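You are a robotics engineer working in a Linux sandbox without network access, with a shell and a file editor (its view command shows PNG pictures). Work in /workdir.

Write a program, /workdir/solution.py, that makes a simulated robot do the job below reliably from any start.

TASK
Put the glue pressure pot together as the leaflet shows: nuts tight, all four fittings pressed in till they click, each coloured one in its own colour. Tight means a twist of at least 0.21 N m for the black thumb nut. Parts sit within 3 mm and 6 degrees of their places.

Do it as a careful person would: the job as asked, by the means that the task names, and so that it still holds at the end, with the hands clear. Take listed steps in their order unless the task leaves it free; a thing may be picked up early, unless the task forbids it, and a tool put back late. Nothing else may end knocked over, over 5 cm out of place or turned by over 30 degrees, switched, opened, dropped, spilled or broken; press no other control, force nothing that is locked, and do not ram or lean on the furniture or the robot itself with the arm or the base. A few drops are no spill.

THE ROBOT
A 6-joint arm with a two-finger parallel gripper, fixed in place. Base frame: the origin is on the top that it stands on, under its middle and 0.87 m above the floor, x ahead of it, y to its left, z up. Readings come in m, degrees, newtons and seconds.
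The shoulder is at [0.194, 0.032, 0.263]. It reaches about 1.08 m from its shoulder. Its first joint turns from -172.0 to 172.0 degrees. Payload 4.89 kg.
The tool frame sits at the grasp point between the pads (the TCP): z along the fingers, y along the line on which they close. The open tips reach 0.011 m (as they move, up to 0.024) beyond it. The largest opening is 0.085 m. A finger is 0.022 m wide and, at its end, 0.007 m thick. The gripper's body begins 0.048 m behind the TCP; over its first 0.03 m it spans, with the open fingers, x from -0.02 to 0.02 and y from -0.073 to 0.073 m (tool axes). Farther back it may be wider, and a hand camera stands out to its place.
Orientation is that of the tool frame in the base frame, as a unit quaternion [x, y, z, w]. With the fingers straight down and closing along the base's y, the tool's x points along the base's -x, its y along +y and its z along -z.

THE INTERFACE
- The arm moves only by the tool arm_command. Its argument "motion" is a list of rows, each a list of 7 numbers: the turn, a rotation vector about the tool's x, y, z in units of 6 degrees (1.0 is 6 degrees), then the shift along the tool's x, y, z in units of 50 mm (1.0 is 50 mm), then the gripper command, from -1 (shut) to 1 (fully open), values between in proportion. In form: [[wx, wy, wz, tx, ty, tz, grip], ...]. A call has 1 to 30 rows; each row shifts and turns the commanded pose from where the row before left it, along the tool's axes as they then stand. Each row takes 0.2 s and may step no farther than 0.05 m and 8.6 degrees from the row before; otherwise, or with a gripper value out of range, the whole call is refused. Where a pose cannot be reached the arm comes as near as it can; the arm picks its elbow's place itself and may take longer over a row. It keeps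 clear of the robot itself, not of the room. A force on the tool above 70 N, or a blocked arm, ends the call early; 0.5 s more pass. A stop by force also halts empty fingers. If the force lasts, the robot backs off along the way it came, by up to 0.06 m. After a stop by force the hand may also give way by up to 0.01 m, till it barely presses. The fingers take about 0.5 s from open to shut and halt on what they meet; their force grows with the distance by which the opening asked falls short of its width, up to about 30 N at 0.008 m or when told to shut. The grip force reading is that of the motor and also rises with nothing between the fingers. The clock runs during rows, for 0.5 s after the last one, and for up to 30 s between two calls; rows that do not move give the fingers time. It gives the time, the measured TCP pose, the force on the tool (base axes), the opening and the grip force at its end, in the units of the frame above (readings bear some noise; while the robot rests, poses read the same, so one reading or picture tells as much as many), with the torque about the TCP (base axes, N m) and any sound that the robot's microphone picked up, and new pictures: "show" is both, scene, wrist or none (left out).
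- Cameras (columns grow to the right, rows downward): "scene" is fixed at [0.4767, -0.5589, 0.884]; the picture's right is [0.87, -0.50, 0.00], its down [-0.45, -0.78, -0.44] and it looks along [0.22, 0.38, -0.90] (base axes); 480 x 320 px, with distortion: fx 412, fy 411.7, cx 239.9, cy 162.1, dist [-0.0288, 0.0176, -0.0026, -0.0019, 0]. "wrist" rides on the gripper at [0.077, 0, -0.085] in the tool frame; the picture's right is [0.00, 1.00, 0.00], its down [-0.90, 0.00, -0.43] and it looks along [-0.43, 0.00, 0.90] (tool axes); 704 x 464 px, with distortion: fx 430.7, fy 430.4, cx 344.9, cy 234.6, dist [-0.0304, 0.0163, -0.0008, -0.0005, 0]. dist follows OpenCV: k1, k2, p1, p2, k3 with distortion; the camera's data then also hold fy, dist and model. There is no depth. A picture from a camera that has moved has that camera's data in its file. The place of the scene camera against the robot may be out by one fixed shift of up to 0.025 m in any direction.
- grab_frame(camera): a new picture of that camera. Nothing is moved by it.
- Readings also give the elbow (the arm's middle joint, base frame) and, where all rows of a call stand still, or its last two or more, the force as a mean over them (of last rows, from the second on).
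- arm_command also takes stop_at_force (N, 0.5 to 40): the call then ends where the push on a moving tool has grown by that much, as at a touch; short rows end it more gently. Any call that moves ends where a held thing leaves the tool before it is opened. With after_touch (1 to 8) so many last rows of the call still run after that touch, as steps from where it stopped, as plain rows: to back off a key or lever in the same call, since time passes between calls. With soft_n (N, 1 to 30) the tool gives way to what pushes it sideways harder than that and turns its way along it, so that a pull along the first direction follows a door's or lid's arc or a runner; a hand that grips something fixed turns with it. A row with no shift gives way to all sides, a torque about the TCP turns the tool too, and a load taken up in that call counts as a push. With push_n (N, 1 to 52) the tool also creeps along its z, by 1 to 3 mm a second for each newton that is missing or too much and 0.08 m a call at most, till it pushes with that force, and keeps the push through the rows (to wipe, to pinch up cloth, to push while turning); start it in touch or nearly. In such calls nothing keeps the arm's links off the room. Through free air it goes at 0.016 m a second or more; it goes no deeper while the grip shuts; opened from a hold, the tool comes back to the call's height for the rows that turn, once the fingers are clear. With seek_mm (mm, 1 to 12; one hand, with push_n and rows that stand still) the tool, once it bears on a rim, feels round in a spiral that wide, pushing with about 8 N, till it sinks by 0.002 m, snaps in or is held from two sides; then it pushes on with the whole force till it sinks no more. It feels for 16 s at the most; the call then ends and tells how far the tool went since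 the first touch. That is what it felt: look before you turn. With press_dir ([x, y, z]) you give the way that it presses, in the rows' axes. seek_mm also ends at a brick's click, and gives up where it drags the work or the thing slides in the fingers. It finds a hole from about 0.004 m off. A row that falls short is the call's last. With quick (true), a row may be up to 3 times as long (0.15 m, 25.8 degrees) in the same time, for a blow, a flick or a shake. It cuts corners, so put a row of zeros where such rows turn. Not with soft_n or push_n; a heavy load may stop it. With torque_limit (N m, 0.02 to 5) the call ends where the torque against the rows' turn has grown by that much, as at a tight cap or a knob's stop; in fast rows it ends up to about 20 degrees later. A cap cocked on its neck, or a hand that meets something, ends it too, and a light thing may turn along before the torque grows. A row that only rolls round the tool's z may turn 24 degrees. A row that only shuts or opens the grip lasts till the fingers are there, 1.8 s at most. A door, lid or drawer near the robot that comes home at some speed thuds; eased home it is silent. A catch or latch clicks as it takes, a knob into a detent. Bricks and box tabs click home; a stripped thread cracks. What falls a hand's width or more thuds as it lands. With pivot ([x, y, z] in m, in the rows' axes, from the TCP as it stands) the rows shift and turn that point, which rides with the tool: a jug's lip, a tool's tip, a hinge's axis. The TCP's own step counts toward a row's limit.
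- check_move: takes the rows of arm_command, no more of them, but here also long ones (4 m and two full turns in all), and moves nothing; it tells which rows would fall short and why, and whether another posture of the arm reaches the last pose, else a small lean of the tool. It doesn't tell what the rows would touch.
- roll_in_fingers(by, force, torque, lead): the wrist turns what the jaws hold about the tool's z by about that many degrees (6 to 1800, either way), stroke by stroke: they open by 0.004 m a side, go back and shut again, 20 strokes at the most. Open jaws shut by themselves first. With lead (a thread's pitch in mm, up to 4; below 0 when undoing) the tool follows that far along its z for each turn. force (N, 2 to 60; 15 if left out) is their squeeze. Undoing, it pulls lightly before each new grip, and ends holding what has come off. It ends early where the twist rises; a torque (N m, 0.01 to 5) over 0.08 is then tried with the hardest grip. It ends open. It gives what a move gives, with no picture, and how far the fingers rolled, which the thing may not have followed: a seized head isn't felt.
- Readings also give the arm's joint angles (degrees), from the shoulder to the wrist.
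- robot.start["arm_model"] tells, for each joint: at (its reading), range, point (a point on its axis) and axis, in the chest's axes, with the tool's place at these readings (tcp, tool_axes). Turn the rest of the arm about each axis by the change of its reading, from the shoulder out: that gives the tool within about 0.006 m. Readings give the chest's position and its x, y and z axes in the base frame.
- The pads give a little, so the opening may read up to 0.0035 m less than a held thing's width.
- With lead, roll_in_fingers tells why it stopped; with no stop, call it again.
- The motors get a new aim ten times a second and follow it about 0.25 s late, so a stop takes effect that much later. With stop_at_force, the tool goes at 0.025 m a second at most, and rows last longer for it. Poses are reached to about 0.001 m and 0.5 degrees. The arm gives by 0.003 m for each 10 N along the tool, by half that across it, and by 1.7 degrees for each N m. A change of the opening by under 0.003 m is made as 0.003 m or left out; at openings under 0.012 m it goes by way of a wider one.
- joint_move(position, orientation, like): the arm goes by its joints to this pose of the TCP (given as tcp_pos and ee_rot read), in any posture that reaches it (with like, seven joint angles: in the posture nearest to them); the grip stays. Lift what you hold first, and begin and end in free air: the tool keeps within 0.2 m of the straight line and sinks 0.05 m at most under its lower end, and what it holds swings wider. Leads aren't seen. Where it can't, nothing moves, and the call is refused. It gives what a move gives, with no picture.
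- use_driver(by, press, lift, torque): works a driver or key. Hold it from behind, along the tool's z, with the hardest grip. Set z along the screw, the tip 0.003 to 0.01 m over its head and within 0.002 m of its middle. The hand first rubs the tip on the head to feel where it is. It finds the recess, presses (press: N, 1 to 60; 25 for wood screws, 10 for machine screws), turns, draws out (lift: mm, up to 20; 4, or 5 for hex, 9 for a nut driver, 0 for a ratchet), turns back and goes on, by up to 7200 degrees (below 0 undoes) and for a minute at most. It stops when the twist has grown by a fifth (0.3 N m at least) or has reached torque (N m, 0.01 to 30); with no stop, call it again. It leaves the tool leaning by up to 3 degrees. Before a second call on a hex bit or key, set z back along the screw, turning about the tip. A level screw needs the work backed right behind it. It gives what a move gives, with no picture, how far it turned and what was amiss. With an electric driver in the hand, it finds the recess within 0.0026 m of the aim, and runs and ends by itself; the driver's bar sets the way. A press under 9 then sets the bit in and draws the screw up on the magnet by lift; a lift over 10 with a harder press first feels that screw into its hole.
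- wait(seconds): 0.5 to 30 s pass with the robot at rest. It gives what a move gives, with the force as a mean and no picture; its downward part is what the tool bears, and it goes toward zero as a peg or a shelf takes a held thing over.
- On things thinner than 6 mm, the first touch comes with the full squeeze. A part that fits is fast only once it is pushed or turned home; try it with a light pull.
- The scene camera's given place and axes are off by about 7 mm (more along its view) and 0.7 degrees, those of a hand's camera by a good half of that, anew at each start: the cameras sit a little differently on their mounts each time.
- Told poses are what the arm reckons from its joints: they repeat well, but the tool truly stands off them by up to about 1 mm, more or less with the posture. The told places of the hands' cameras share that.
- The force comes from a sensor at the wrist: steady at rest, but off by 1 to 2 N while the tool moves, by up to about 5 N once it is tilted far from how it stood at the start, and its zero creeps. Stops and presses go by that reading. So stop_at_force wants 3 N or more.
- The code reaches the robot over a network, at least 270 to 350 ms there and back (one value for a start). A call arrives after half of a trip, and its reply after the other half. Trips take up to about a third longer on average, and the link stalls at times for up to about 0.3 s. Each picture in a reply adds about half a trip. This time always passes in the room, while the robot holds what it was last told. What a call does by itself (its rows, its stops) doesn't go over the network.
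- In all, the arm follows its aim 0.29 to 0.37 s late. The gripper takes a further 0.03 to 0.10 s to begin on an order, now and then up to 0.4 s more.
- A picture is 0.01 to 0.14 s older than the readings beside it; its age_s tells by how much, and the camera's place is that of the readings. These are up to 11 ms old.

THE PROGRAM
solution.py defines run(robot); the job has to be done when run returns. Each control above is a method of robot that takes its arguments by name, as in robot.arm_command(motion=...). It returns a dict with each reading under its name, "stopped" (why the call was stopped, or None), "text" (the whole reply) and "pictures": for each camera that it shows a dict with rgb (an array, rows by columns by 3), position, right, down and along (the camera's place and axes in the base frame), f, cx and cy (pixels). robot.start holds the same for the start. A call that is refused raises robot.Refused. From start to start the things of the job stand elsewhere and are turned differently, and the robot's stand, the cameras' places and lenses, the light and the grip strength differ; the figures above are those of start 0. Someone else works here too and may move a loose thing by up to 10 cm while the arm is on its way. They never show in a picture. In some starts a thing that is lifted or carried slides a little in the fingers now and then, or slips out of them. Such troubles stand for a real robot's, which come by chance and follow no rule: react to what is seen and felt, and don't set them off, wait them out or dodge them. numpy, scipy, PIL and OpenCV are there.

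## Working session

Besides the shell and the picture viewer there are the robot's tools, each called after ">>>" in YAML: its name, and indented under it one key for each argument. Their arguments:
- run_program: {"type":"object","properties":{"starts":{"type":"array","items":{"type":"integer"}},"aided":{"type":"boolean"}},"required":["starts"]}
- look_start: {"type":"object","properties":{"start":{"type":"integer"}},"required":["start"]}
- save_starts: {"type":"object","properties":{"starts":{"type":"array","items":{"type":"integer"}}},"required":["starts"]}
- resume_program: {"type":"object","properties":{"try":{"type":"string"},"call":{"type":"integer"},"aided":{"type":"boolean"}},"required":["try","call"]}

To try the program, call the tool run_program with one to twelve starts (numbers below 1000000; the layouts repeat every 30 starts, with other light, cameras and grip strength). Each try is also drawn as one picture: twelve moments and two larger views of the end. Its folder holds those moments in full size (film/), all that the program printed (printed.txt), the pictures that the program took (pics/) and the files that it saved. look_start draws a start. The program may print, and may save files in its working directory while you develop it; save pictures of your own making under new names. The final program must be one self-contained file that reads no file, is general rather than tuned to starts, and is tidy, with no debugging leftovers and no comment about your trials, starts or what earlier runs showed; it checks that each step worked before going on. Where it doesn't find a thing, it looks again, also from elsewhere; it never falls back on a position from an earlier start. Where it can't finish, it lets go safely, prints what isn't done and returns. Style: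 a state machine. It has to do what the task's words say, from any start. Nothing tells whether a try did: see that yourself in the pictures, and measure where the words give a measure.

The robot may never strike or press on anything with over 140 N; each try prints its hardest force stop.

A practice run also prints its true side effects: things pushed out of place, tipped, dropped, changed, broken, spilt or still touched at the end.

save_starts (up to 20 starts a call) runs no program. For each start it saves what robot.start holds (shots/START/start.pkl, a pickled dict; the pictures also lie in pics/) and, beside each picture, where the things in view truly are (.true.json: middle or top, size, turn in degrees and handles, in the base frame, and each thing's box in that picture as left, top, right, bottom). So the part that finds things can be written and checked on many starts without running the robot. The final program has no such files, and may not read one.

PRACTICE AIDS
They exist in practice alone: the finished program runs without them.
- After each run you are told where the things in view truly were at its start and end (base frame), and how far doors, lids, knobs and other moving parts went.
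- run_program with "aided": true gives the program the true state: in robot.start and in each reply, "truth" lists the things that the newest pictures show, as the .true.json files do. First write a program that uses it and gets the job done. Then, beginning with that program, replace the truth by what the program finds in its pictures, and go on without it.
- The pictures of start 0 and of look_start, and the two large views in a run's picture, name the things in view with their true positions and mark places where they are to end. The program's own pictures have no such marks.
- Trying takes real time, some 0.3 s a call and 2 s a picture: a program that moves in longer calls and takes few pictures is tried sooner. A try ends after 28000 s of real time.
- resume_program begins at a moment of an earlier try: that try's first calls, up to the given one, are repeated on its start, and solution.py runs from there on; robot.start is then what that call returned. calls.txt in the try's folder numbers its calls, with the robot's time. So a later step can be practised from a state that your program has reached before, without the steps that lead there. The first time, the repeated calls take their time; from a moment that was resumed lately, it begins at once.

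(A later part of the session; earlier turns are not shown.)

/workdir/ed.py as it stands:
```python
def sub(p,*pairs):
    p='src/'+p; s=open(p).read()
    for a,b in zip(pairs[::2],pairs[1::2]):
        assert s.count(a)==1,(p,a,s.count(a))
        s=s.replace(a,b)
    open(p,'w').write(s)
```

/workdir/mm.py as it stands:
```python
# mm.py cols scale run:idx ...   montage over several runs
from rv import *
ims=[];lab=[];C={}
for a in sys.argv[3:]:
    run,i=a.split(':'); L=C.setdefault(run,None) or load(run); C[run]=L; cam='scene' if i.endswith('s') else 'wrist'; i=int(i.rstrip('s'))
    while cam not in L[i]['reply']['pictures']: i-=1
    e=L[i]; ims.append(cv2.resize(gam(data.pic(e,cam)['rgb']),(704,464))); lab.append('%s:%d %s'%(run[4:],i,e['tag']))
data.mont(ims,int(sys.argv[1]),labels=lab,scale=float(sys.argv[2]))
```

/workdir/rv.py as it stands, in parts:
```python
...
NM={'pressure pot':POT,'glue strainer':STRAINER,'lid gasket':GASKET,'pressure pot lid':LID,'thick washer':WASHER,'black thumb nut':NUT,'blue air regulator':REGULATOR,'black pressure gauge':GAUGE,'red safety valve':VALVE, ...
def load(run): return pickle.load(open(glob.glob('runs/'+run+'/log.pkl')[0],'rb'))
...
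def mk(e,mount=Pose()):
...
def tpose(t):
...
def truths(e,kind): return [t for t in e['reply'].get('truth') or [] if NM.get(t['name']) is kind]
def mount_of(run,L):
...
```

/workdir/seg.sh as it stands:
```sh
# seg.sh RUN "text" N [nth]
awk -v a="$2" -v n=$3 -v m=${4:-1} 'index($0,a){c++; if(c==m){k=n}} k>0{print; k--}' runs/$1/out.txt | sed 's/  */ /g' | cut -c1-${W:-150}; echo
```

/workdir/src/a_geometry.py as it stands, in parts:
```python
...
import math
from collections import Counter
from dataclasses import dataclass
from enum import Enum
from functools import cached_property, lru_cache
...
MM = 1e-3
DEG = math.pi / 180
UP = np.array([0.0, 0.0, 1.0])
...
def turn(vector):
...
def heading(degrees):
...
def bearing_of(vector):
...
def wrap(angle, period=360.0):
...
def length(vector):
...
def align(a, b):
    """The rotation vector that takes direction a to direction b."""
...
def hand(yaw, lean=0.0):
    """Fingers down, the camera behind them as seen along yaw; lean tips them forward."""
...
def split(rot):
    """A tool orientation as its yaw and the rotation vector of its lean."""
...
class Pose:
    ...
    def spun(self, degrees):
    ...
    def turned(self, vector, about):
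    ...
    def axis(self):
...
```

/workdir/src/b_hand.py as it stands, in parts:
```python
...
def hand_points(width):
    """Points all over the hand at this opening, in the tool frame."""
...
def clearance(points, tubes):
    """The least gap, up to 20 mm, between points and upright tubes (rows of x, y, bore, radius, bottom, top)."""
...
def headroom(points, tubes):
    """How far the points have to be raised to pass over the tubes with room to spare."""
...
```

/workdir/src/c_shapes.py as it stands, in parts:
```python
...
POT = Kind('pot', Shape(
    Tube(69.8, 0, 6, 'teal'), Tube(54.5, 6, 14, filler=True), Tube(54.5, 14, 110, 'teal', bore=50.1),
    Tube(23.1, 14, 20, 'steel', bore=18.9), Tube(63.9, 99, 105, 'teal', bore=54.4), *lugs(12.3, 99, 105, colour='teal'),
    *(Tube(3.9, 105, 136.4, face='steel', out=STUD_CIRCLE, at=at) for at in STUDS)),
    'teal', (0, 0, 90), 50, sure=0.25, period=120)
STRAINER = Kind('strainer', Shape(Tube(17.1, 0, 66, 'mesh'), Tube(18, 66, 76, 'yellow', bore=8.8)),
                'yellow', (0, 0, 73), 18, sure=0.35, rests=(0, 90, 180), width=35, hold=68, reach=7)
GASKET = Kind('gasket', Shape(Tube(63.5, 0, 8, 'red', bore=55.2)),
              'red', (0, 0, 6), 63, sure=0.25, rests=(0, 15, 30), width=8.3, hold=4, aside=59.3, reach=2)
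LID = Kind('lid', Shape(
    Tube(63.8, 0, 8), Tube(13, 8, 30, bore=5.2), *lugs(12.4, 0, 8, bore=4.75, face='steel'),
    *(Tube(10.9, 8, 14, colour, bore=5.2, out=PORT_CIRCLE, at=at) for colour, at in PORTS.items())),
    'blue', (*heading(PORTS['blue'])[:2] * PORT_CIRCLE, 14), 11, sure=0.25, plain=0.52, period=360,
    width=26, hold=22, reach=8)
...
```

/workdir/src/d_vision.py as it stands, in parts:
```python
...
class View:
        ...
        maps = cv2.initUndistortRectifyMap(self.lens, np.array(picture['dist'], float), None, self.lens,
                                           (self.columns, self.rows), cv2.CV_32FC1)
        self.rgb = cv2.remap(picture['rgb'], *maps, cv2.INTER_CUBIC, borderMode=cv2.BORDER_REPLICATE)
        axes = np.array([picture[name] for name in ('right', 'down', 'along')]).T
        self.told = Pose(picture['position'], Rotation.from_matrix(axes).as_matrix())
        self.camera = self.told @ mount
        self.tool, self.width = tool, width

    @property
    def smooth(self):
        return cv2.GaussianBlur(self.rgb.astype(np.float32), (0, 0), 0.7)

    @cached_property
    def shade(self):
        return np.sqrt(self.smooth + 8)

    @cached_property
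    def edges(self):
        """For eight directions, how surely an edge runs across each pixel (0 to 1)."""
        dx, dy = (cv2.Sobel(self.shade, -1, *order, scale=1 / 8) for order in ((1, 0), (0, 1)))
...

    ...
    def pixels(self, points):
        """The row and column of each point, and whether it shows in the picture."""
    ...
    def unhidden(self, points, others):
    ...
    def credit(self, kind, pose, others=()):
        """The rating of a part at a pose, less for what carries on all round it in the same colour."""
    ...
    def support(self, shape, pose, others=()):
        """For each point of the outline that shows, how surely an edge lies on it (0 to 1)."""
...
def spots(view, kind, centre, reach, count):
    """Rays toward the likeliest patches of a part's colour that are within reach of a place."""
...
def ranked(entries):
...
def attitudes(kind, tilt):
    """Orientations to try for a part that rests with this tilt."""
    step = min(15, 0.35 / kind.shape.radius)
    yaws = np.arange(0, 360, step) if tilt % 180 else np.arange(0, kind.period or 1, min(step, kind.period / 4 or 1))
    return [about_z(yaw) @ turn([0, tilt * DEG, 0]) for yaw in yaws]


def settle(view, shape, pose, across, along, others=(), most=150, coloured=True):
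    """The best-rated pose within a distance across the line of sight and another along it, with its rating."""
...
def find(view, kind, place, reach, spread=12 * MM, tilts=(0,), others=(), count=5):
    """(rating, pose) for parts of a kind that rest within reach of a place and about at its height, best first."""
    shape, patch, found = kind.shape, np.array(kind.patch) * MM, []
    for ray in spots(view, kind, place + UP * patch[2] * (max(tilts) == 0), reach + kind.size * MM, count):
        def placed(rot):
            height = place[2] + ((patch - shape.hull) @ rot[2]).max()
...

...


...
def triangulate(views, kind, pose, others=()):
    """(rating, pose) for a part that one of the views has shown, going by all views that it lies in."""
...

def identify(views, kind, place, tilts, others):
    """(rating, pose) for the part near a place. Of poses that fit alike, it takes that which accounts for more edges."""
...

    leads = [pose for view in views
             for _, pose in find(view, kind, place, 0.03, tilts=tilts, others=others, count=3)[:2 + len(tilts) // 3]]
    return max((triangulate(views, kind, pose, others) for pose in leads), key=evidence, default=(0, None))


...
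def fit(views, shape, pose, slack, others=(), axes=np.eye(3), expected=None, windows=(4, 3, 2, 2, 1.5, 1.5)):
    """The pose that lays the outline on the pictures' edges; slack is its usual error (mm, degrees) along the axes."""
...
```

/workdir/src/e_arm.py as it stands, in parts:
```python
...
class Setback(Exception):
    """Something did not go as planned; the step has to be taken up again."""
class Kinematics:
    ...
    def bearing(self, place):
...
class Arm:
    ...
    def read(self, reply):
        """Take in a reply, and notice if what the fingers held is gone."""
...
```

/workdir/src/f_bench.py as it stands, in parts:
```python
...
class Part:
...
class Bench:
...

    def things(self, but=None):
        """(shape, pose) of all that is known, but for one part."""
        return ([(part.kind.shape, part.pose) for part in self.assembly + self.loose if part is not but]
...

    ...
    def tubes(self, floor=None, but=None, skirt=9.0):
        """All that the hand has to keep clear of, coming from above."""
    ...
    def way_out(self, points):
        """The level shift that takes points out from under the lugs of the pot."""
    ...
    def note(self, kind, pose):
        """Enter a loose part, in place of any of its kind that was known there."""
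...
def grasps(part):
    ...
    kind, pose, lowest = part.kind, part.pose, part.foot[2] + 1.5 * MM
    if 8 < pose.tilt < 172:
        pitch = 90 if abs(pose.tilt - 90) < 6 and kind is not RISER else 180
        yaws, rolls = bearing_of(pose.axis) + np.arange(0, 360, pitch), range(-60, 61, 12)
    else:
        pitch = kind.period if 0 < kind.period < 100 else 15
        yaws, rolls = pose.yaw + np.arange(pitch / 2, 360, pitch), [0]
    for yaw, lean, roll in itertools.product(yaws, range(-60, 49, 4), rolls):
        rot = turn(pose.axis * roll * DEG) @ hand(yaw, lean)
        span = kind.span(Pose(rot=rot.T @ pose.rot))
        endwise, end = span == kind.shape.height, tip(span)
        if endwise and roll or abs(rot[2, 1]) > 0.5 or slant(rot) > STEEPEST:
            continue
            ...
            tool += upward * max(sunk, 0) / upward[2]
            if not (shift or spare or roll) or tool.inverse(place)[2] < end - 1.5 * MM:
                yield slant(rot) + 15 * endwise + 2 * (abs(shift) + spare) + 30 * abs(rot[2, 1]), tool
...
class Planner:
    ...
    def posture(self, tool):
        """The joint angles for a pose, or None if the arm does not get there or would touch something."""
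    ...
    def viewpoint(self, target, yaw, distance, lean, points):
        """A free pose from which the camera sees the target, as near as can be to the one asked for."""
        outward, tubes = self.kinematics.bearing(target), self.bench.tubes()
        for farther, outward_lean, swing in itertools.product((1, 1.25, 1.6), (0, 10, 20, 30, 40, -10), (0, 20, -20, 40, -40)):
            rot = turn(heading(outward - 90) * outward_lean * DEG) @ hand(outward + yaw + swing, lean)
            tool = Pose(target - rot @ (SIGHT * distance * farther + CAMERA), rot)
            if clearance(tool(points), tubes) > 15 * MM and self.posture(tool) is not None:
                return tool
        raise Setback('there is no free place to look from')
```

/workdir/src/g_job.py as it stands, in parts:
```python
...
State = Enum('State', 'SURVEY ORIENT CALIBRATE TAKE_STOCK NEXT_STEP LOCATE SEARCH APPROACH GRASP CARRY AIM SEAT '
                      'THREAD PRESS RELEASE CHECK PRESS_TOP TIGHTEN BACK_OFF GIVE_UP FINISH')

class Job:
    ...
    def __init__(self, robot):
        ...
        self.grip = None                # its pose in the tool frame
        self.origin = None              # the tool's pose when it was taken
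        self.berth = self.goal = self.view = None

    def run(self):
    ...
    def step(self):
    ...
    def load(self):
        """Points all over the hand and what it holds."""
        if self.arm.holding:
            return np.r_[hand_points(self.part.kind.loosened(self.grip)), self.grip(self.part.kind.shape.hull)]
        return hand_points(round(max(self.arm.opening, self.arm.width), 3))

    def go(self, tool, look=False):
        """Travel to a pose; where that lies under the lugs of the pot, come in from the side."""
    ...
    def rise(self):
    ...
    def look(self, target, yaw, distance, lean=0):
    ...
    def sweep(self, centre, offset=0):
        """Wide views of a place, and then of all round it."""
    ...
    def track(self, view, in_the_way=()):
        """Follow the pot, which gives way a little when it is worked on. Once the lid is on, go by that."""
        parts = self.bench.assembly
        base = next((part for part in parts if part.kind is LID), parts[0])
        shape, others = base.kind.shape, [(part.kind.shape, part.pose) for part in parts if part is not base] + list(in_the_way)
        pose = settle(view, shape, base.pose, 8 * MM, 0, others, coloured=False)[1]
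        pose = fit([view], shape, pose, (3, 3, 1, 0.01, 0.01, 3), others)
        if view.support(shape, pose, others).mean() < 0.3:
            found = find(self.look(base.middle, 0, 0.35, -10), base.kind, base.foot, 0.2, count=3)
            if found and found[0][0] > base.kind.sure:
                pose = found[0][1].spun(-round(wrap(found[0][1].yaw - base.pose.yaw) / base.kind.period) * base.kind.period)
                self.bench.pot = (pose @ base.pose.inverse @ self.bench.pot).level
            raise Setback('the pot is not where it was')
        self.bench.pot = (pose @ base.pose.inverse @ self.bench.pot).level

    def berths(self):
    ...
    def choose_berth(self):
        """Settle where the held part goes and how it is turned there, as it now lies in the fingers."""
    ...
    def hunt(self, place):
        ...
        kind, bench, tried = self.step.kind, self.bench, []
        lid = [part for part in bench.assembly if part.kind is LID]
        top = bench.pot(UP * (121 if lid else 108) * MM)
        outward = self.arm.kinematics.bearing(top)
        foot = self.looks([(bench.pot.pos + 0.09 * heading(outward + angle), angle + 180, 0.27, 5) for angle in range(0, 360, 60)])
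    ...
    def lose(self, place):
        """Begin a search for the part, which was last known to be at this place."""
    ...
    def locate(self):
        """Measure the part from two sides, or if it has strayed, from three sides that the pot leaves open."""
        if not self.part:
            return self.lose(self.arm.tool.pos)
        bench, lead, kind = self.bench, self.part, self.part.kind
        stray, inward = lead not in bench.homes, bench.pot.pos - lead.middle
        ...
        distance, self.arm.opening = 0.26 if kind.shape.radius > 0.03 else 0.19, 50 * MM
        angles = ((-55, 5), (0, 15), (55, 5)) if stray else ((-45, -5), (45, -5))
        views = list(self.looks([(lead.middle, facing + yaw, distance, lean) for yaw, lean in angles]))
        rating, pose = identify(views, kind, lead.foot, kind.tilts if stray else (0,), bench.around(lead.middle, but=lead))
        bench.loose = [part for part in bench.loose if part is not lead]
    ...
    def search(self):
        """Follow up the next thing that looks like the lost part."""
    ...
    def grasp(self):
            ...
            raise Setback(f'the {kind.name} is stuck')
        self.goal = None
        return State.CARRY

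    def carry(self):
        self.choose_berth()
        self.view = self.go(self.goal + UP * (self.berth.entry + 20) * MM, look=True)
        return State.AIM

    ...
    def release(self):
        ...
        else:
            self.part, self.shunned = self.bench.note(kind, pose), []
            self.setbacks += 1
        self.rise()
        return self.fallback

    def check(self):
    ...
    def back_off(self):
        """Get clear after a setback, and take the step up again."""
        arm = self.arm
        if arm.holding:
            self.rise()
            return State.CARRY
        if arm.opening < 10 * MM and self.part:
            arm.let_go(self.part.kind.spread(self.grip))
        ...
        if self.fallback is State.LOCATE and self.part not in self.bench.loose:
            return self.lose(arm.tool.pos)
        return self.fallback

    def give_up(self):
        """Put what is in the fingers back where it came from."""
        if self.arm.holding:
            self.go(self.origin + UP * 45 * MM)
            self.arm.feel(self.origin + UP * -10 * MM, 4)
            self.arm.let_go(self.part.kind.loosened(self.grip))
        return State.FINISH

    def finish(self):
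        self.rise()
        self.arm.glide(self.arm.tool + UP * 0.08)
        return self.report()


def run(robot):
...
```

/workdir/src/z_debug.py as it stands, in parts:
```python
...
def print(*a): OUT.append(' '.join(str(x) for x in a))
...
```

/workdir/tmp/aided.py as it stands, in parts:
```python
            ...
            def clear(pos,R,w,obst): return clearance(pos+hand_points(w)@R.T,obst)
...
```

View /workdir/tmp/o.png

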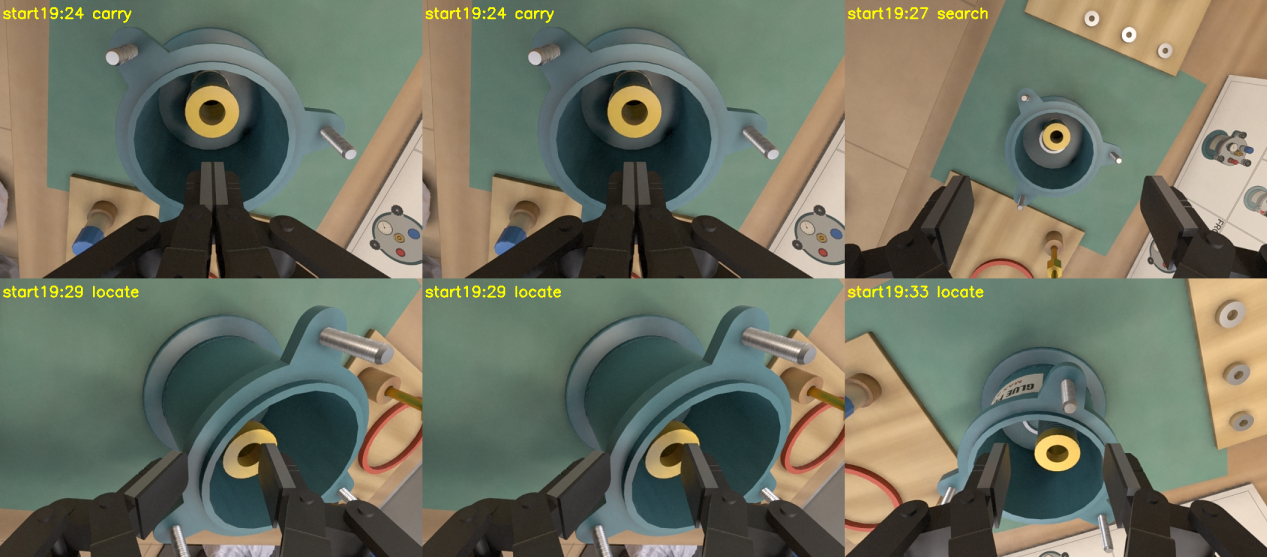

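```bash
cd /workdir && export OMP_NUM_THREADS=1 OPENBLAS_NUM_THREADS=1; cat t_loc.py; python - <<'E'
from rv import *
run='021_start19';L=load(run); M=mount_of(run,L)
for ids in ([27],[29],[32],[33],[29,32,33]):
    views=[mk(L[i],M) for i in ids if 'wrist' in L[i]['reply']['pictures']]
    pot=tpose(truths(L[ids[-1]],POT)[0]); tp=tpose(truths(L[ids[-1]],STRAINER)[0])
    others=[(POT.shape,pot)]
    for v in views:
        print(ids,'hull in pic',v.pixels(tp(STRAINER.shape.hull))[2].mean(),'unhid',v.unhidden(tp(STRAINER.shape.hull),others).mean(),'credit',v.credit(STRAINER,tp,others), 'spots',len(spots(v,STRAINER,tp.pos,0.03+.018,3)))
    for dz in (0,-.014):
        r,p=identify(views,STRAINER,tp.pos+UP*dz,STRAINER.tilts,others); print('  ',r,p and ((p.pos-tp.pos)/MM).round(1),p and p.tilt)
E
```

```text
# every locate of a stray part in the logs: hypotheses against truth
from rv import *
import os,re
def things(L,i,kind,near):
    T={}
    for e in L[:i+1]:
        for n in {t['name'] for t in e['reply'].get('truth') or []}:
            new=[t for t in e['reply']['truth'] if t['name']==n]
            T[n]=new
    return T
if __name__=='__main__':
  for run in sys.argv[1:]:
    L=load(run); M=mount_of(run,L); lines=open('runs/%s/out.txt'%run).read().split('\n'); seen=0
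    for k,l in enumerate(lines):
        if not l.startswith('locate') or not (lines[k-1].startswith(('search','seat'))): continue
        i=int(re.search(r'#(\d+)',l).group(1)); ids=[j for j in range(i-3,i+1) if L[j]['tag']=='locate' and L[j]['reply']['pictures']][-2:]
        if not ids or L[ids[0]]['name'] not in ('thumb nut','washer'): continue
        kind=[x for x in NM.values() if x.name==L[ids[0]]['name']][0]; views=[mk(L[j],M) for j in ids]
        lead=np.array([float(x) for x in re.search(r'\[(.*?)\]',lines[k-1] if lines[k-1].startswith('search') else l).group(1).split()])
        T=things(L,i,kind,lead); others=[(NM[n].shape,tpose(t)) for n in T if n in NM for t in T[n] if t['tilt']<5 and (NM[n] is not kind or t['centre'][2]>-0.03 and NM[n] in (NUT,WASHER) and length(t['centre']-lead)>0.03) and length((t['centre']-lead)[:2])<0.2]
        tt=min([t for j in ids for t in truths(L[j],kind)],key=lambda t:length(t['centre']-lead),default=None)
        foot=np.r_[lead[:2],-0.125 if lead[2]<-0.05 else -0.009]; t0=time.process_time()
        r,p=identify(views,kind,foot,kind.tilts,others); o=[(r,p.tilt,length(p(kind.shape.middle)-tt['centre'])/MM if tt else -1)] if p else []
        print(run[4:],i,kind.name.split()[-1],'true',tt and tt['tilt'],'|',' '.join('%.2f t%.0f e%.0f;'%x for x in o[:3]),'old',max(re.findall(r'r(0\.\d+)',l),default=0),'%.0fs'%(time.process_time()-t0),flush=True)
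[27] hull in pic 1.0 unhid 0.9655172413793104 credit 0.5762172225938982 spots 1
   0.7318444407457125 [ 2.1 -1.  -7.3] 4.201746186218061e-05
   0.6897547372776792 [ 1.8 -0.9 -4.2] 4.6095870908178655e-05
[29] hull in pic 0.896551724137931 unhid 0.5862068965517241 credit 0.16364263375164953 spots 0
   0 None None
   0 None None
[32] hull in pic 1.0 unhid 0.5689655172413793 credit 0.5408085473130176 spots 0
   0 None None
   0 None None
[33] hull in pic 1.0 unhid 0.7931034482758621 credit 0.5808578813242147 spots 1
   0.7604019714702975 [-0.2 -1.4  1.7] 9.332335687049128e-05
   0 None None
[29, 32, 33] hull in pic 0.9310344827586207 unhid 0.6379310344827587 credit 0.0875796567309688 spots 0
[29, 32, 33] hull in pic 1.0 unhid 0.5689655172413793 credit 0.5408085473130176 spots 0
[29, 32, 33] hull in pic 1.0 unhid 0.7931034482758621 credit 0.5808578813242147 spots 1
   0.555128558059249 [-0.1 -1.3  1.5] 0.00010755853814043732
   0 None None
```

```bash
cd /workdir && cp -r src bak/src_021 && python - <<'E'
from ed import sub
sub('d_vision.py',
"""    for ray in spots(view, kind, place + UP * patch[2] * (max(tilts) == 0), reach + kind.size * MM, count):
""","""    doubt = patch[2] / 2 if max(tilts) else 0
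    for ray in spots(view, kind, place + UP * (patch[2] - doubt), reach + kind.size * MM + doubt, count):
""")
sub('f_bench.py',
"""        outward, tubes = self.kinematics.bearing(target), self.bench.tubes()
""","""        outward, tubes = self.kinematics.bearing(target), self.bench.tubes() * [1, 1, 0, 1, 1, 1]
""",
"""            if clearance(tool(points), tubes) > 15 * MM and self.posture(tool) is not None:
                return tool
""","""            free = clearance(tool(points), tubes) > 15 * MM and not self.bench.way_out(tool(points)).any()
            if free and self.posture(tool) is not None:
                return tool
""",
"""    def things(self, but=None):
""","""    @property
    def base(self):
        \"\"\"The part that tells best where the pot is: the lid once it is on, else the pot itself.\"\"\"
        return next((part for part in self.assembly if part.kind is LID), Part(POT, self.pot))

    def move_base(self, pose):
        self.pot = (pose @ self.base.pose.inverse @ self.pot).level

    def things(self, but=None):
""")
sub('g_job.py',
"""'THREAD PRESS RELEASE CHECK PRESS_TOP TIGHTEN BACK_OFF GIVE_UP FINISH')""",
"""'THREAD PRESS RELEASE CHECK PRESS_TOP TIGHTEN BACK_OFF FIND_POT GIVE_UP FINISH')""",
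"""        \"\"\"Points all over the hand and what it holds.\"\"\"
""","""        \"\"\"Points all over the hand, as it is and as it will be, and what it holds.\"\"\"
""",
"""        return hand_points(round(max(self.arm.opening, self.arm.width), 3))
""","""        return np.concatenate([hand_points(width) for width in {round(self.arm.opening, 3), round(self.arm.width, 3)}])
""",
"""        \"\"\"Follow the pot, which gives way a little when it is worked on. Once the lid is on, go by that.\"\"\"
        parts = self.bench.assembly
        base = next((part for part in parts if part.kind is LID), parts[0])
        shape, others = base.kind.shape, [(part.kind.shape, part.pose) for part in parts if part is not base] + list(in_the_way)
        pose = settle(view, shape, base.pose, 8 * MM, 0, others, coloured=False)[1]
        pose = fit([view], shape, pose, (3, 3, 1, 0.01, 0.01, 3), others)
        if view.support(shape, pose, others).mean() < 0.3:
            found = find(self.look(base.middle, 0, 0.35, -10), base.kind, base.foot, 0.2, count=3)
            if found and found[0][0] > base.kind.sure:
                pose = found[0][1].spun(-round(wrap(found[0][1].yaw - base.pose.yaw) / base.kind.period) * base.kind.period)
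                self.bench.pot = (pose @ base.pose.inverse @ self.bench.pot).level
            raise Setback('the pot is not where it was')
        self.bench.pot = (pose @ base.pose.inverse @ self.bench.pot).level
""","""        \"\"\"Follow the pot, which gives way a little when it is worked on.\"\"\"
        base = self.bench.base
        shape = base.kind.shape
        others = [(part.kind.shape, part.pose) for part in self.bench.assembly if part.kind is not base.kind] + list(in_the_way)
        pose = settle(view, shape, base.pose, 8 * MM, 0, others, coloured=False)[1]
        pose = fit([view], shape, pose, (3, 3, 1, 0.01, 0.01, 3), others)
        if view.support(shape, pose, others).mean() < 0.3:
            raise Setback('the pot is not where it was')
        self.bench.move_base(pose)
""",
"""        lid = [part for part in bench.assembly if part.kind is LID]
        top = bench.pot(UP * (121 if lid else 108) * MM)
""","""        top = bench.pot(UP * (121 if bench.base.kind is LID else self.step.level + 3) * MM)
""",
"""        if not self.part:
            return self.lose(self.arm.tool.pos)
        bench, lead, kind""","""        if not self.part:
            return State.SEARCH if self.leads else self.lose(self.arm.tool.pos)
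        bench, lead, kind""",
"""        angles = ((-55, 5), (0, 15), (55, 5)) if stray else ((-45, -5), (45, -5))
""","""        angles = (((-45, -5), (45, -5)) if not stray else ((-55, 5), (0, 15), (55, 5)) if length(inward[:2]) > 0.05
                  else ((-55, -8), (0, -22), (55, -8)))
""",
"""        self.choose_berth()
        self.view = self.go(self.goal + UP * (self.berth.entry + 20) * MM, look=True)
""","""        \"\"\"Bring the part over its berth, high enough to pass over all that is there.\"\"\"
        self.choose_berth()
        height = max((self.berth.entry + 20) * MM, headroom(self.goal(self.load), self.bench.tubes()))
        self.view = self.go(self.goal + UP * height, look=True)
""",
"""            self.part, self.shunned = self.bench.note(kind, pose), []
            self.setbacks += 1
        self.rise()
        return self.fallback
""","""            self.part, self.shunned = self.bench.note(kind, pose), []
            self.setbacks += 1
        self.rise()
        return State.CHECK if self.berth.final else State.FIND_POT
""",
"""        \"\"\"Get clear after a setback, and take the step up again.\"\"\"
        arm = self.arm
        if arm.holding:
            self.rise()
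            return State.CARRY
""","""        \"\"\"Get clear after a setback. A held part is tried once more, and then put down to be taken anew.\"\"\"
        arm = self.arm
        if arm.holding:
            if self.tried:
                self.stage, self.goal = max(self.stage, 1), None
            self.tried = True
            self.rise()
            return State.CARRY
""",
"""            return self.lose(arm.tool.pos)
        return self.fallback
""","""            self.lose(arm.tool.pos)
        return State.FIND_POT if self.bench.homes else self.fallback

    def find_pot(self):
        \"\"\"See where the pot stands, for it may have been pushed; then take the step up again.\"\"\"
        base = self.bench.base
        for view in self.sweep(base.middle):
            with suppress(Setback):
                self.track(view)
                return self.fallback
            for rating, pose in find(view, base.kind, base.foot, 0.2, count=3)[:1]:
                if rating > base.kind.sure:
                    self.bench.move_base(base.pose.spun(wrap(pose.yaw - base.pose.yaw, base.kind.period)) + (pose.pos - base.pose.pos) * [1, 1, 0])
                    self.track(self.look(self.bench.base.middle, 0, 0.28, -10))
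                    return self.fallback
        raise Setback('the pot is nowhere to be seen')
""",
"""        self.goal = None
        return State.CARRY

    def carry""","""        self.goal, self.tried = None, False
        return State.CARRY

    def carry""",
"""        self.origin = None              # the tool's pose when it was taken
""","""        self.origin = None              # the tool's pose when it was taken
        self.tried = False              # whether there has been a setback since then
""")
sub('a_geometry.py',"from collections import Counter\n","from collections import Counter\nfrom contextlib import suppress\n")
E
sh seg.sh 021_start10 "Forced drop of the lid" 30; sh seg.sh 021_start10 "Forced drop of the gasket" 12; python drops.py 021 | head -50
```

```text
Forced drop of the lid
CARRY: the part slipped out of the fingers
search lid #249 t1653 c5.2 [ 0.62 -0.094 -0.111] err [ -1. 0.5 -11.7] tilt 0/11 yaw -0
locate lid #252 t1672 c3.5 r0.36 [ 0.621 -0.095 -0.1 ] err [ 0.7 -0.4 -0.9] tilt 0/11 yaw -1
approach lid #253 t1679 c0.6 s0.24 
APPROACH: the lid is not where it was
locate lid #257 t1695 c5.3 r0.37 [ 0.621 -0.095 -0.099] err [ 0.3 -0.5 -0. ] tilt 0/11 yaw -0
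approach lid #258 t1704 c0.6 s0.23 
APPROACH: the lid is not where it was
locate lid #262 t1720 c5.2 r0.37 [ 0.621 -0.095 -0.099] err [ 0.5 -0.7 -0.1] tilt 0/11 yaw -0
approach lid #263 t1730 c0.6 s0.23 
APPROACH: the lid is not where it was
locate lid #267 t1745 c5.6 r0.36 [ 0.621 -0.095 -0.099] err [ 0.5 -0.4 -0.3] tilt 0/11 yaw -0
approach lid #268 t1755 c0.5 s0.24 
APPROACH: the lid is not where it was
locate lid #272 t1770 c4.5 r0.37 [ 0.622 -0.096 -0.1 ] err [ 1.3 -1. -0.6] tilt 0/11 yaw -1
approach lid #273 t1779 c0.6 s0.21 
APPROACH: the lid is not where it was
locate lid #277 t1794 c5.0 r0.37 [ 0.621 -0.095 -0.099] err [ 0.5 -0.5 -0.2] tilt 0/11 yaw -0
approach lid #278 t1804 c0.6 s0.25 
APPROACH: the lid is not where it was
locate lid #282 t1819 c5.0 r0.36 [ 0.621 -0.095 -0.099] err [ 0.6 -0.3 -0. ] tilt 0/11 yaw -0
approach lid #283 t1828 c0.6 s0.25 [ 0.621 -0.095 -0.099] err [ 0.4 -0.2 -0.2] tilt 0/11 yaw -1 stage 0 yaw 9 lean 0
grasp lid #286 t1835 c0.0 w 25.6 grip 28
aim lid #290 t1849 c5.1 h0.77 s0.39 h0.79 s0.41 h0.78 s0.51 h0.78 s0.40 held err [ 0.6 0.2 -0.5] tilt 0/0 yaw 0 | pot err [ 0.5 0.7 -1.6] tilt 0/0 yaw
seat lid #291 t1854 c0.0 at [-0. -0.4 -2.2] F [0.4, 0.7, -3.0]
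check lid #294 t1862 c0.3 s0.78 miss [ 0.1 0.2 -0. ] err [-0.1 -1.1 0.7] tilt 0/0 yaw -1
locate washer #296 t1872 c0.5 r0.78 [ 0.584 -0.113 -0.118] err [ 0.8 -0.5 0.1] tilt 0/0 yaw 45
approach washer #297 t1878 c1.3 s0.62 [ 0.584 -0.113 -0.118] err [ 0.6 -0.4 0. ] tilt 0/0 yaw 45 stage 0 yaw -7 lean 0
grasp washer #300 t1884 c0.0 w 21.6 grip 28

Forced drop of the gasket
CARRY: the part slipped out of the fingers
search gasket #182 t1163 c10.9 [ 0.808 -0.318 -0.096] err [-20.6 -0.5 -24.6] tilt 30/52 yaw 156
locate gasket #186 t1191 c9.3 r0.18 [ 0.808 -0.318 -0.096] err [-20.6 -0.5 -24.6] tilt 30/52 yaw 156
search gasket #192 t1248 c41.4 [ 0.735 -0.261 -0.064] err [-94. 57.4 7.4] tilt 30/52 yaw -171
locate gasket #195 t1286 c0.5 r0.00 [ 0.735 -0.261 -0.064] err [-94. 57.4 7.4] tilt 30/52 yaw -171
search gasket #207 t1397 c61.9 [ 0.824 -0.303 -0.095] err [ -4.9 15.4 -24.3] tilt 31/52 yaw -11
locate gasket #211 t1425 c9.3 r0.24 [ 0.824 -0.303 -0.095] err [ -4.9 15.4 -24.3] tilt 31/52 yaw -11
search gasket #211 t1425 c0.0 
SEARCH: the gasket is nowhere to be seen
search gasket #213 t1442 c5.9 [ 0.804 -0.323 -0.126] err [-25.1 -5.2 -54.6] tilt 0/52 yaw 7
locate gasket #217 t1468 c13.7 r0.33 [ 0.821 -0.305 -0.068] err [-8.1 12.6 2.8] tilt 31/52 yaw 73

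start10 25 strainer from r 1 h 214 -> r 6 z 36 tilt 90
start10 178 gasket from r 76 h 186 -> r 105 z 59 tilt 52
start10 246 lid from r 177 h 137 -> r 210 z 31 tilt 11
start10 326 washer from r 32 h 185 -> r 92 z 4 tilt 0
start10 468 pipe from r 45 h 245 -> r 203 z 17 tilt 86
start10 534 gauge from r 116 h 175 -> r 228 z 25 tilt 167
start10 583 gauge from r 107 h 162 -> r 154 z 20 tilt 91
start10 642 valve from r 156 h 163 -> r 175 z 17 tilt 90
start11 25 strainer from r 98 h 218 -> r 123 z 38 tilt 0
start11 74 washer from r 98 h 165 -> r 124 z 4 tilt 0
start11 98 washer from r 82 h 171 -> r 106 z 4 tilt 0
start11 237 regulator from r 117 h 202 -> r 105 z 13 tilt 88
start11 292 gauge from r 77 h 215 -> r 124 z 22 tilt 0
start12 25 strainer from r 101 h 225 -> r 99 z 20 tilt 86
start12 68 gasket from r 223 h 163 -> r 247 z 12 tilt 0
start12 104 washer from r 81 h 171 -> r 97 z 4 tilt 0
start12 155 nut from r 155 h 100 -> r 197 z 17 tilt 0
start12 195 nut from r 174 h 123 -> r 214 z 17 tilt 0
start12 299 pipe from r 46 h 246 -> r 142 z 9 tilt 86
start12 400 regulator from r 120 h 196 -> r 117 z 13 tilt 88
start12 468 valve from r 202 h 126 -> r 266 z 32 tilt 0
start19 24 strainer from r 2 h 166 -> r 18 z 58 tilt 0
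start19 203 gasket from r 137 h 183 -> r 173 z 28 tilt 15
start19 271 lid from r 155 h 136 -> r 203 z 29 tilt 5
start5 37 gasket from r 159 h 181 -> r 207 z 12 tilt 0
start5 75 washer from r 82 h 168 -> r 103 z 4 tilt 0
start5 115 washer from r 13 h 190 -> r 56 z 125 tilt 0
start5 288 gauge from r 176 h 125 -> r 252 z 30 tilt 180
start5 383 valve from r 157 h 147 -> r 222 z 32 tilt 0
start7 37 gasket from r 234 h 167 -> r 288 z 12 tilt 0
start7 61 lid from r 123 h 195 -> r 170 z 30 tilt 5
start7 112 washer from r 110 h 142 -> r 150 z 12 tilt 0
start7 166 nut from r 98 h 188 -> r 84 z 9 tilt 180
start7 235 nut from r 207 h 93 -> r 254 z 9 tilt 5
start7 333 gauge from r 142 h 179 -> r 137 z 22 tilt 180
```

```bash
cd /workdir && export OMP_NUM_THREADS=1 OPENBLAS_NUM_THREADS=1; python - <<'E'
from ed import sub
sub('d_vision.py',
"""    return max((triangulate(views, kind, pose, others) for pose in leads), key=evidence, default=(0, None))
""","""    best = max((triangulate(views, kind, pose, others) for pose in leads), key=evidence, default=(0, None))
    return rock(views, kind, best, others) if len(tilts) > 1 and best[0] else best
""",
"""def identify(""","""def rock(views, kind, best, others):
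    \"\"\"Tip a (rating, pose) this way and that, and keep what fits the views clearly better.\"\"\"
    for angle in (14, 14, 7, 7):
        tipped = [best[1].turned(heading(way) * angle * DEG, best[1](kind.shape.middle)) for way in range(0, 360, 45)]
        rating, pose = ranked(triangulate(views, kind, pose, others) for pose in tipped)[0]
        best = (rating, pose) if rating > 1.1 * best[0] else best
    return best


def identify(""")
E
cat > t_rock.py <<'E'
# identify on logged stray views, against truth
from rv import *
from t_loc import things
import re
only=sys.argv[1].split(',')
_rock=rock; B=[]
def rock(v,k,b,o): B.append(b); return _rock(v,k,b,o)
for run in sys.argv[2:]:
    L=load(run); M=mount_of(run,L); lines=open('runs/%s/out.txt'%run).read().split('\n'); done=[]
    for k,l in enumerate(lines):
        if not l.startswith('locate') or not (lines[k-1].startswith(('search','seat'))): continue
        i=int(re.search(r'#(\d+)',l).group(1)); j=i; ids=[]
        i0=int(re.search(r'#(\d+)',lines[k-1]).group(1))
        ids=[j for j in range(i0+1,i+1) if L[j]['tag']=='locate' and L[j]['reply']['pictures']][-3:]
        if not ids: continue
        kind=[x for x in NM.values() if x.name==L[ids[0]]['name']][0]
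        if only!=['all'] and kind.name.split()[-1] not in only: continue
        m=re.search(r'\[(.*?)\]',lines[k-1] if lines[k-1].startswith('search') else l)
        if not m: continue
        lead=np.array([float(x) for x in m.group(1).split()])
        tt=min([t for j in ids for t in truths(L[j],kind)],key=lambda t:length(t['centre']-lead),default=None)
        if not tt or length((tt['centre']-lead)[:2])>0.03 or (kind,tuple(tt['centre'])) in done: continue
        done.append((kind,tuple(tt['centre'])))
        views=[mk(L[j],M) for j in ids]
        T=things(L,i,kind,lead); others=[(NM[n].shape,tpose(t)) for n in T if n in NM for t in T[n] if t['tilt']<5 and (NM[n] is not kind or length(t['centre']-np.array(tt['centre']))>0.015) and length((t['centre']-lead)[:2])<0.2]
        foot=np.r_[lead[:2],-0.125 if lead[2]<-0.05 else -0.009]; t0=time.process_time(); B.clear()
        r,p=identify(views,kind,foot,kind.tilts if len(kind.tilts)>1 else (0,0),others)
        f=lambda r,p:'%.2f t%.0f e%.0f'%(r,p.tilt,length(p(kind.shape.middle)-tt['centre'])/MM) if p else 'none'
        print(run[1:],i,kind.name.split()[-1],'true',tt['tilt'],'|',f(*B[0]) if B else '','->',f(r,p),'%.0fs'%(time.process_time()-t0),flush=True)
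E
(python t_rock.py lid,gasket 021_start10 021_start19 021_start7 021_start5 021_start12 > tmp/a.txt 2>&1 &  python t_rock.py lid,gasket 020_start{1,2,3,4,8,13} > tmp/b.txt 2>&1; wait); cat tmp/a.txt tmp/b.txt
```

```text
21_start10 186 gasket true 52 |  -> 0.27 t37 e11 11s
21_start10 252 lid true 11 |  -> 0.83 t12 e12 8s
21_start19 210 gasket true 15 |  -> 0.85 t15 e1 11s
21_start19 224 gasket true 0 |  -> 0.86 t0 e1 13s
21_start19 277 lid true 5 |  -> 0.83 t5 e12 10s
21_start7 43 gasket true 0 |  -> 0.85 t0 e2 12s
21_start7 67 lid true 5 |  -> 0.83 t5 e12 9s
21_start5 43 gasket true 0 |  -> 0.85 t0 e1 14s
21_start12 74 gasket true 0 |  -> 0.87 t0 e1 12s
20_start1 42 gasket true 0 |  -> 0.82 t0 e1 9s
20_start1 65 lid true 0 |  -> 0.85 t0 e12 6s
20_start2 54 lid true 0 |  -> 0.78 t0 e12 6s
20_start3 54 lid true 0 |  -> 0.84 t0 e12 6s
20_start4 49 gasket true 0 |  -> 0.86 t0 e2 9s
20_start4 60 gasket true 0 |  -> 0.86 t0 e2 8s
20_start8 54 lid true 5 |  -> 0.84 t5 e12 6s
20_start13 38 gasket true 0 |  -> 0.85 t0 e1 8s
20_start13 49 gasket true 0 |  -> 0.85 t0 e1 8s
```

```bash
cd /workdir && export OMP_NUM_THREADS=1 OPENBLAS_NUM_THREADS=1; python - <<'E'
from ed import sub
sub('d_vision.py',
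"""    step = min(15, 0.35 / kind.shape.radius)
    yaws = np.arange(0, 360, step) if tilt % 180 else np.arange(0, kind.period or 1, min(step, kind.period / 4 or 1))
""","""    step = min(15, 0.35 / kind.shape.radius, kind.period / 4 or 1)
    yaws = range(0, 360, 15) if tilt % 180 else np.arange(0, kind.period or 1, step)
""",
"""    return rock(views, kind, best, others) if len(tilts) > 1 and best[0] else best
""","""    return rock(views, kind, best, others) if stray and best[0] else best
""",
"""def identify(views, kind, place, tilts, others):""","""def identify(views, kind, place, stray, others):""",
"""    leads = [pose for view in views
             for _, pose in find(view, kind, place, 0.03""","""    tilts = kind.tilts if stray else (0,)
    leads = [pose for view in views
             for _, pose in find(view, kind, place, 0.03""")
sub('g_job.py',"kind.tilts if stray else (0,), bench.around","stray, bench.around")
sub('c_shapes.py',"rests=(0, 15, 30), width=8.3","rests=(0, 15, 30, 45, 60), width=8.3")
sub('f_bench.py',
"""    if 8 < pose.tilt < 172:
""","""    if 20 < pose.tilt < 160:
""",
"""        yaws, rolls = bearing_of(pose.axis) + np.arange(0, 360, pitch), range(-60, 61, 12)
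""","""        yaws = bearing_of(pose.axis) + np.arange(0, 360, pitch)
        rolls = [pose.axis * angle * DEG for angle in range(-60, 61, 12)]
""",
"""        yaws, rolls = pose.yaw + np.arange(pitch / 2, 360, pitch), [0]
""","""        yaws, rolls = pose.yaw + np.arange(pitch / 2, 360, pitch), [align(UP * np.sign(pose.axis[2]), pose.axis)]
""",
"""        rot = turn(pose.axis * roll * DEG) @ hand(yaw, lean)
""","""        rot, rolled = turn(roll) @ hand(yaw, lean), abs(roll @ pose.axis) > DEG
""",
"if endwise and roll or abs","if endwise and rolled or abs",
"if not (shift or spare or roll) or","if not (shift or spare or rolled) or")
E
sed -i 's/kind.tilts if len(kind.tilts)>1 else (0,0)/True/' t_rock.py
python t_rock.py gasket 021_start10 021_start19; sh seg.sh 021_start10 "Forced drop of the washer" 14; sh seg.sh 021_start5 "Forced drop of the washer" 14 2;  python mm.py 3 0.6 021_start10:327 021_start10:332 021_start10:333 021_start10:334 021_start5:116 021_start5:119
```

```text
21_start10 186 gasket true 52 |  -> 0.83 t51 e0 10s
21_start19 210 gasket true 15 |  -> 0.85 t15 e1 11s
21_start19 224 gasket true 0 |  -> 0.86 t0 e1 11s
Forced drop of the washer
CARRY: the part slipped out of the fingers
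search washer #329 t1975 c1.5 [ 0.718 -0.177 -0.121] err [-0. -0.9 4.5] tilt 0/0 yaw 35
locate washer #335 t1992 c2.8 r0.18 [ 0.718 -0.177 -0.121] err [-0. -0.9 4.5] tilt 0/0 yaw 35
search washer #335 t1992 c0.0 [ 0.768 -0.331 0.001] err [105.6 -74.3 8.6] tilt 90/0 yaw -99
locate washer #340 t2020 c5.6 r0.32 [ 0.768 -0.331 0.001] err [ -15.4 -127.3 8.6] tilt 90/0 yaw -159
search washer #340 t2020 c0.0 [ 0.971 -0.139 -0.114] err [ 188.4 64.8 -105.7] tilt 90/0 yaw 170
locate washer #344 t2042 c1.8 r0.16 [ 0.971 -0.139 -0.114] err [253.4 36.8 12.3] tilt 90/0 yaw 169
search washer #348 t2064 c5.2 [ 0.408 -0.028 -0.122] err [-309.7 147.5 4.4] tilt 0/0 yaw 35
locate washer #351 t2079 c1.6 r0.26 [ 0.408 -0.028 -0.122] err [-309.7 147.5 4.4] tilt 0/0 yaw 35
search washer #352 t2086 c1.7 [ 0.654 -0.312 -0.002] err [ -7.8 -54.8 6.2] tilt 93/0 yaw -53
locate washer #355 t2100 c1.4 r0.14 [ 0.654 -0.312 -0.002] err [ -7.8 -54.8 6.2] tilt 93/0 yaw -53
search washer #357 t2116 c6.3 [ 0.901 -0.277 -0.114] err [ 183.1 -101.1 12.1] tilt 45/0 yaw -175
locate washer #360 t2135 c2.2 r0.06 [ 0.901 -0.277 -0.114] err [ 183.1 -101.1 12.1] tilt 45/0 yaw -175

Forced drop of the washer
CARRY: the part slipped out of the fingers
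search washer #118 t503 c2.0 [ 0.718 -0.143 -0.004] err [-0.6 -0.1 0.9] tilt 0/0 yaw 37
locate washer #121 t520 c3.5 r0.36 [ 0.718 -0.143 -0.004] err [-0.6 -0.1 0.9] tilt 0/0 yaw 37
search washer #121 t520 c0.0 [ 0.764 -0.262 0.004] err [ 45.4 -118.7 9.1] tilt 88/0 yaw -173
locate washer #125 t546 c6.9 r0.36 [ 0.764 -0.262 0.004] err [ 45.4 -118.7 9.1] tilt 88/0 yaw -173
search washer #131 t586 c8.7 [ 0.507 -0.123 -0.112] err [-145. 78.2 -107.1] tilt 90/0 yaw -77
locate washer #134 t602 c2.5 r0.16 [ 0.507 -0.123 -0.112] err [-212. 20.2 -107.1] tilt 90/0 yaw -83
search washer #135 t610 c2.1 [ 0.803 -0.116 -0.111] err [ 84. 26.7 -105.7] tilt 90/0 yaw 142
locate washer #139 t630 c0.5 r0.00 [ 0.803 -0.116 -0.111] err [ 84. 26.7 -105.7] tilt 90/0 yaw 142
search washer #140 t635 c6.6 [ 0.932 -0.149 -0.113] err [ 213.2 -5.8 -107.9] tilt 60/0 yaw 67
locate washer #143 t656 c2.4 r0.14 [ 0.932 -0.149 -0.113] err [ 213.2 -5.8 -107.9] tilt 60/0 yaw 67
search washer #147 t690 c19.8 [ 0.824 0.038 -0.116] err [ 105.2 181.4 -111.1] tilt 17/0 yaw 67
locate washer #150 t708 c3.5 r0.15 [ 0.824 0.038 -0.116] err [ 105.2 181.4 -111.1] tilt 17/0 yaw 67
```

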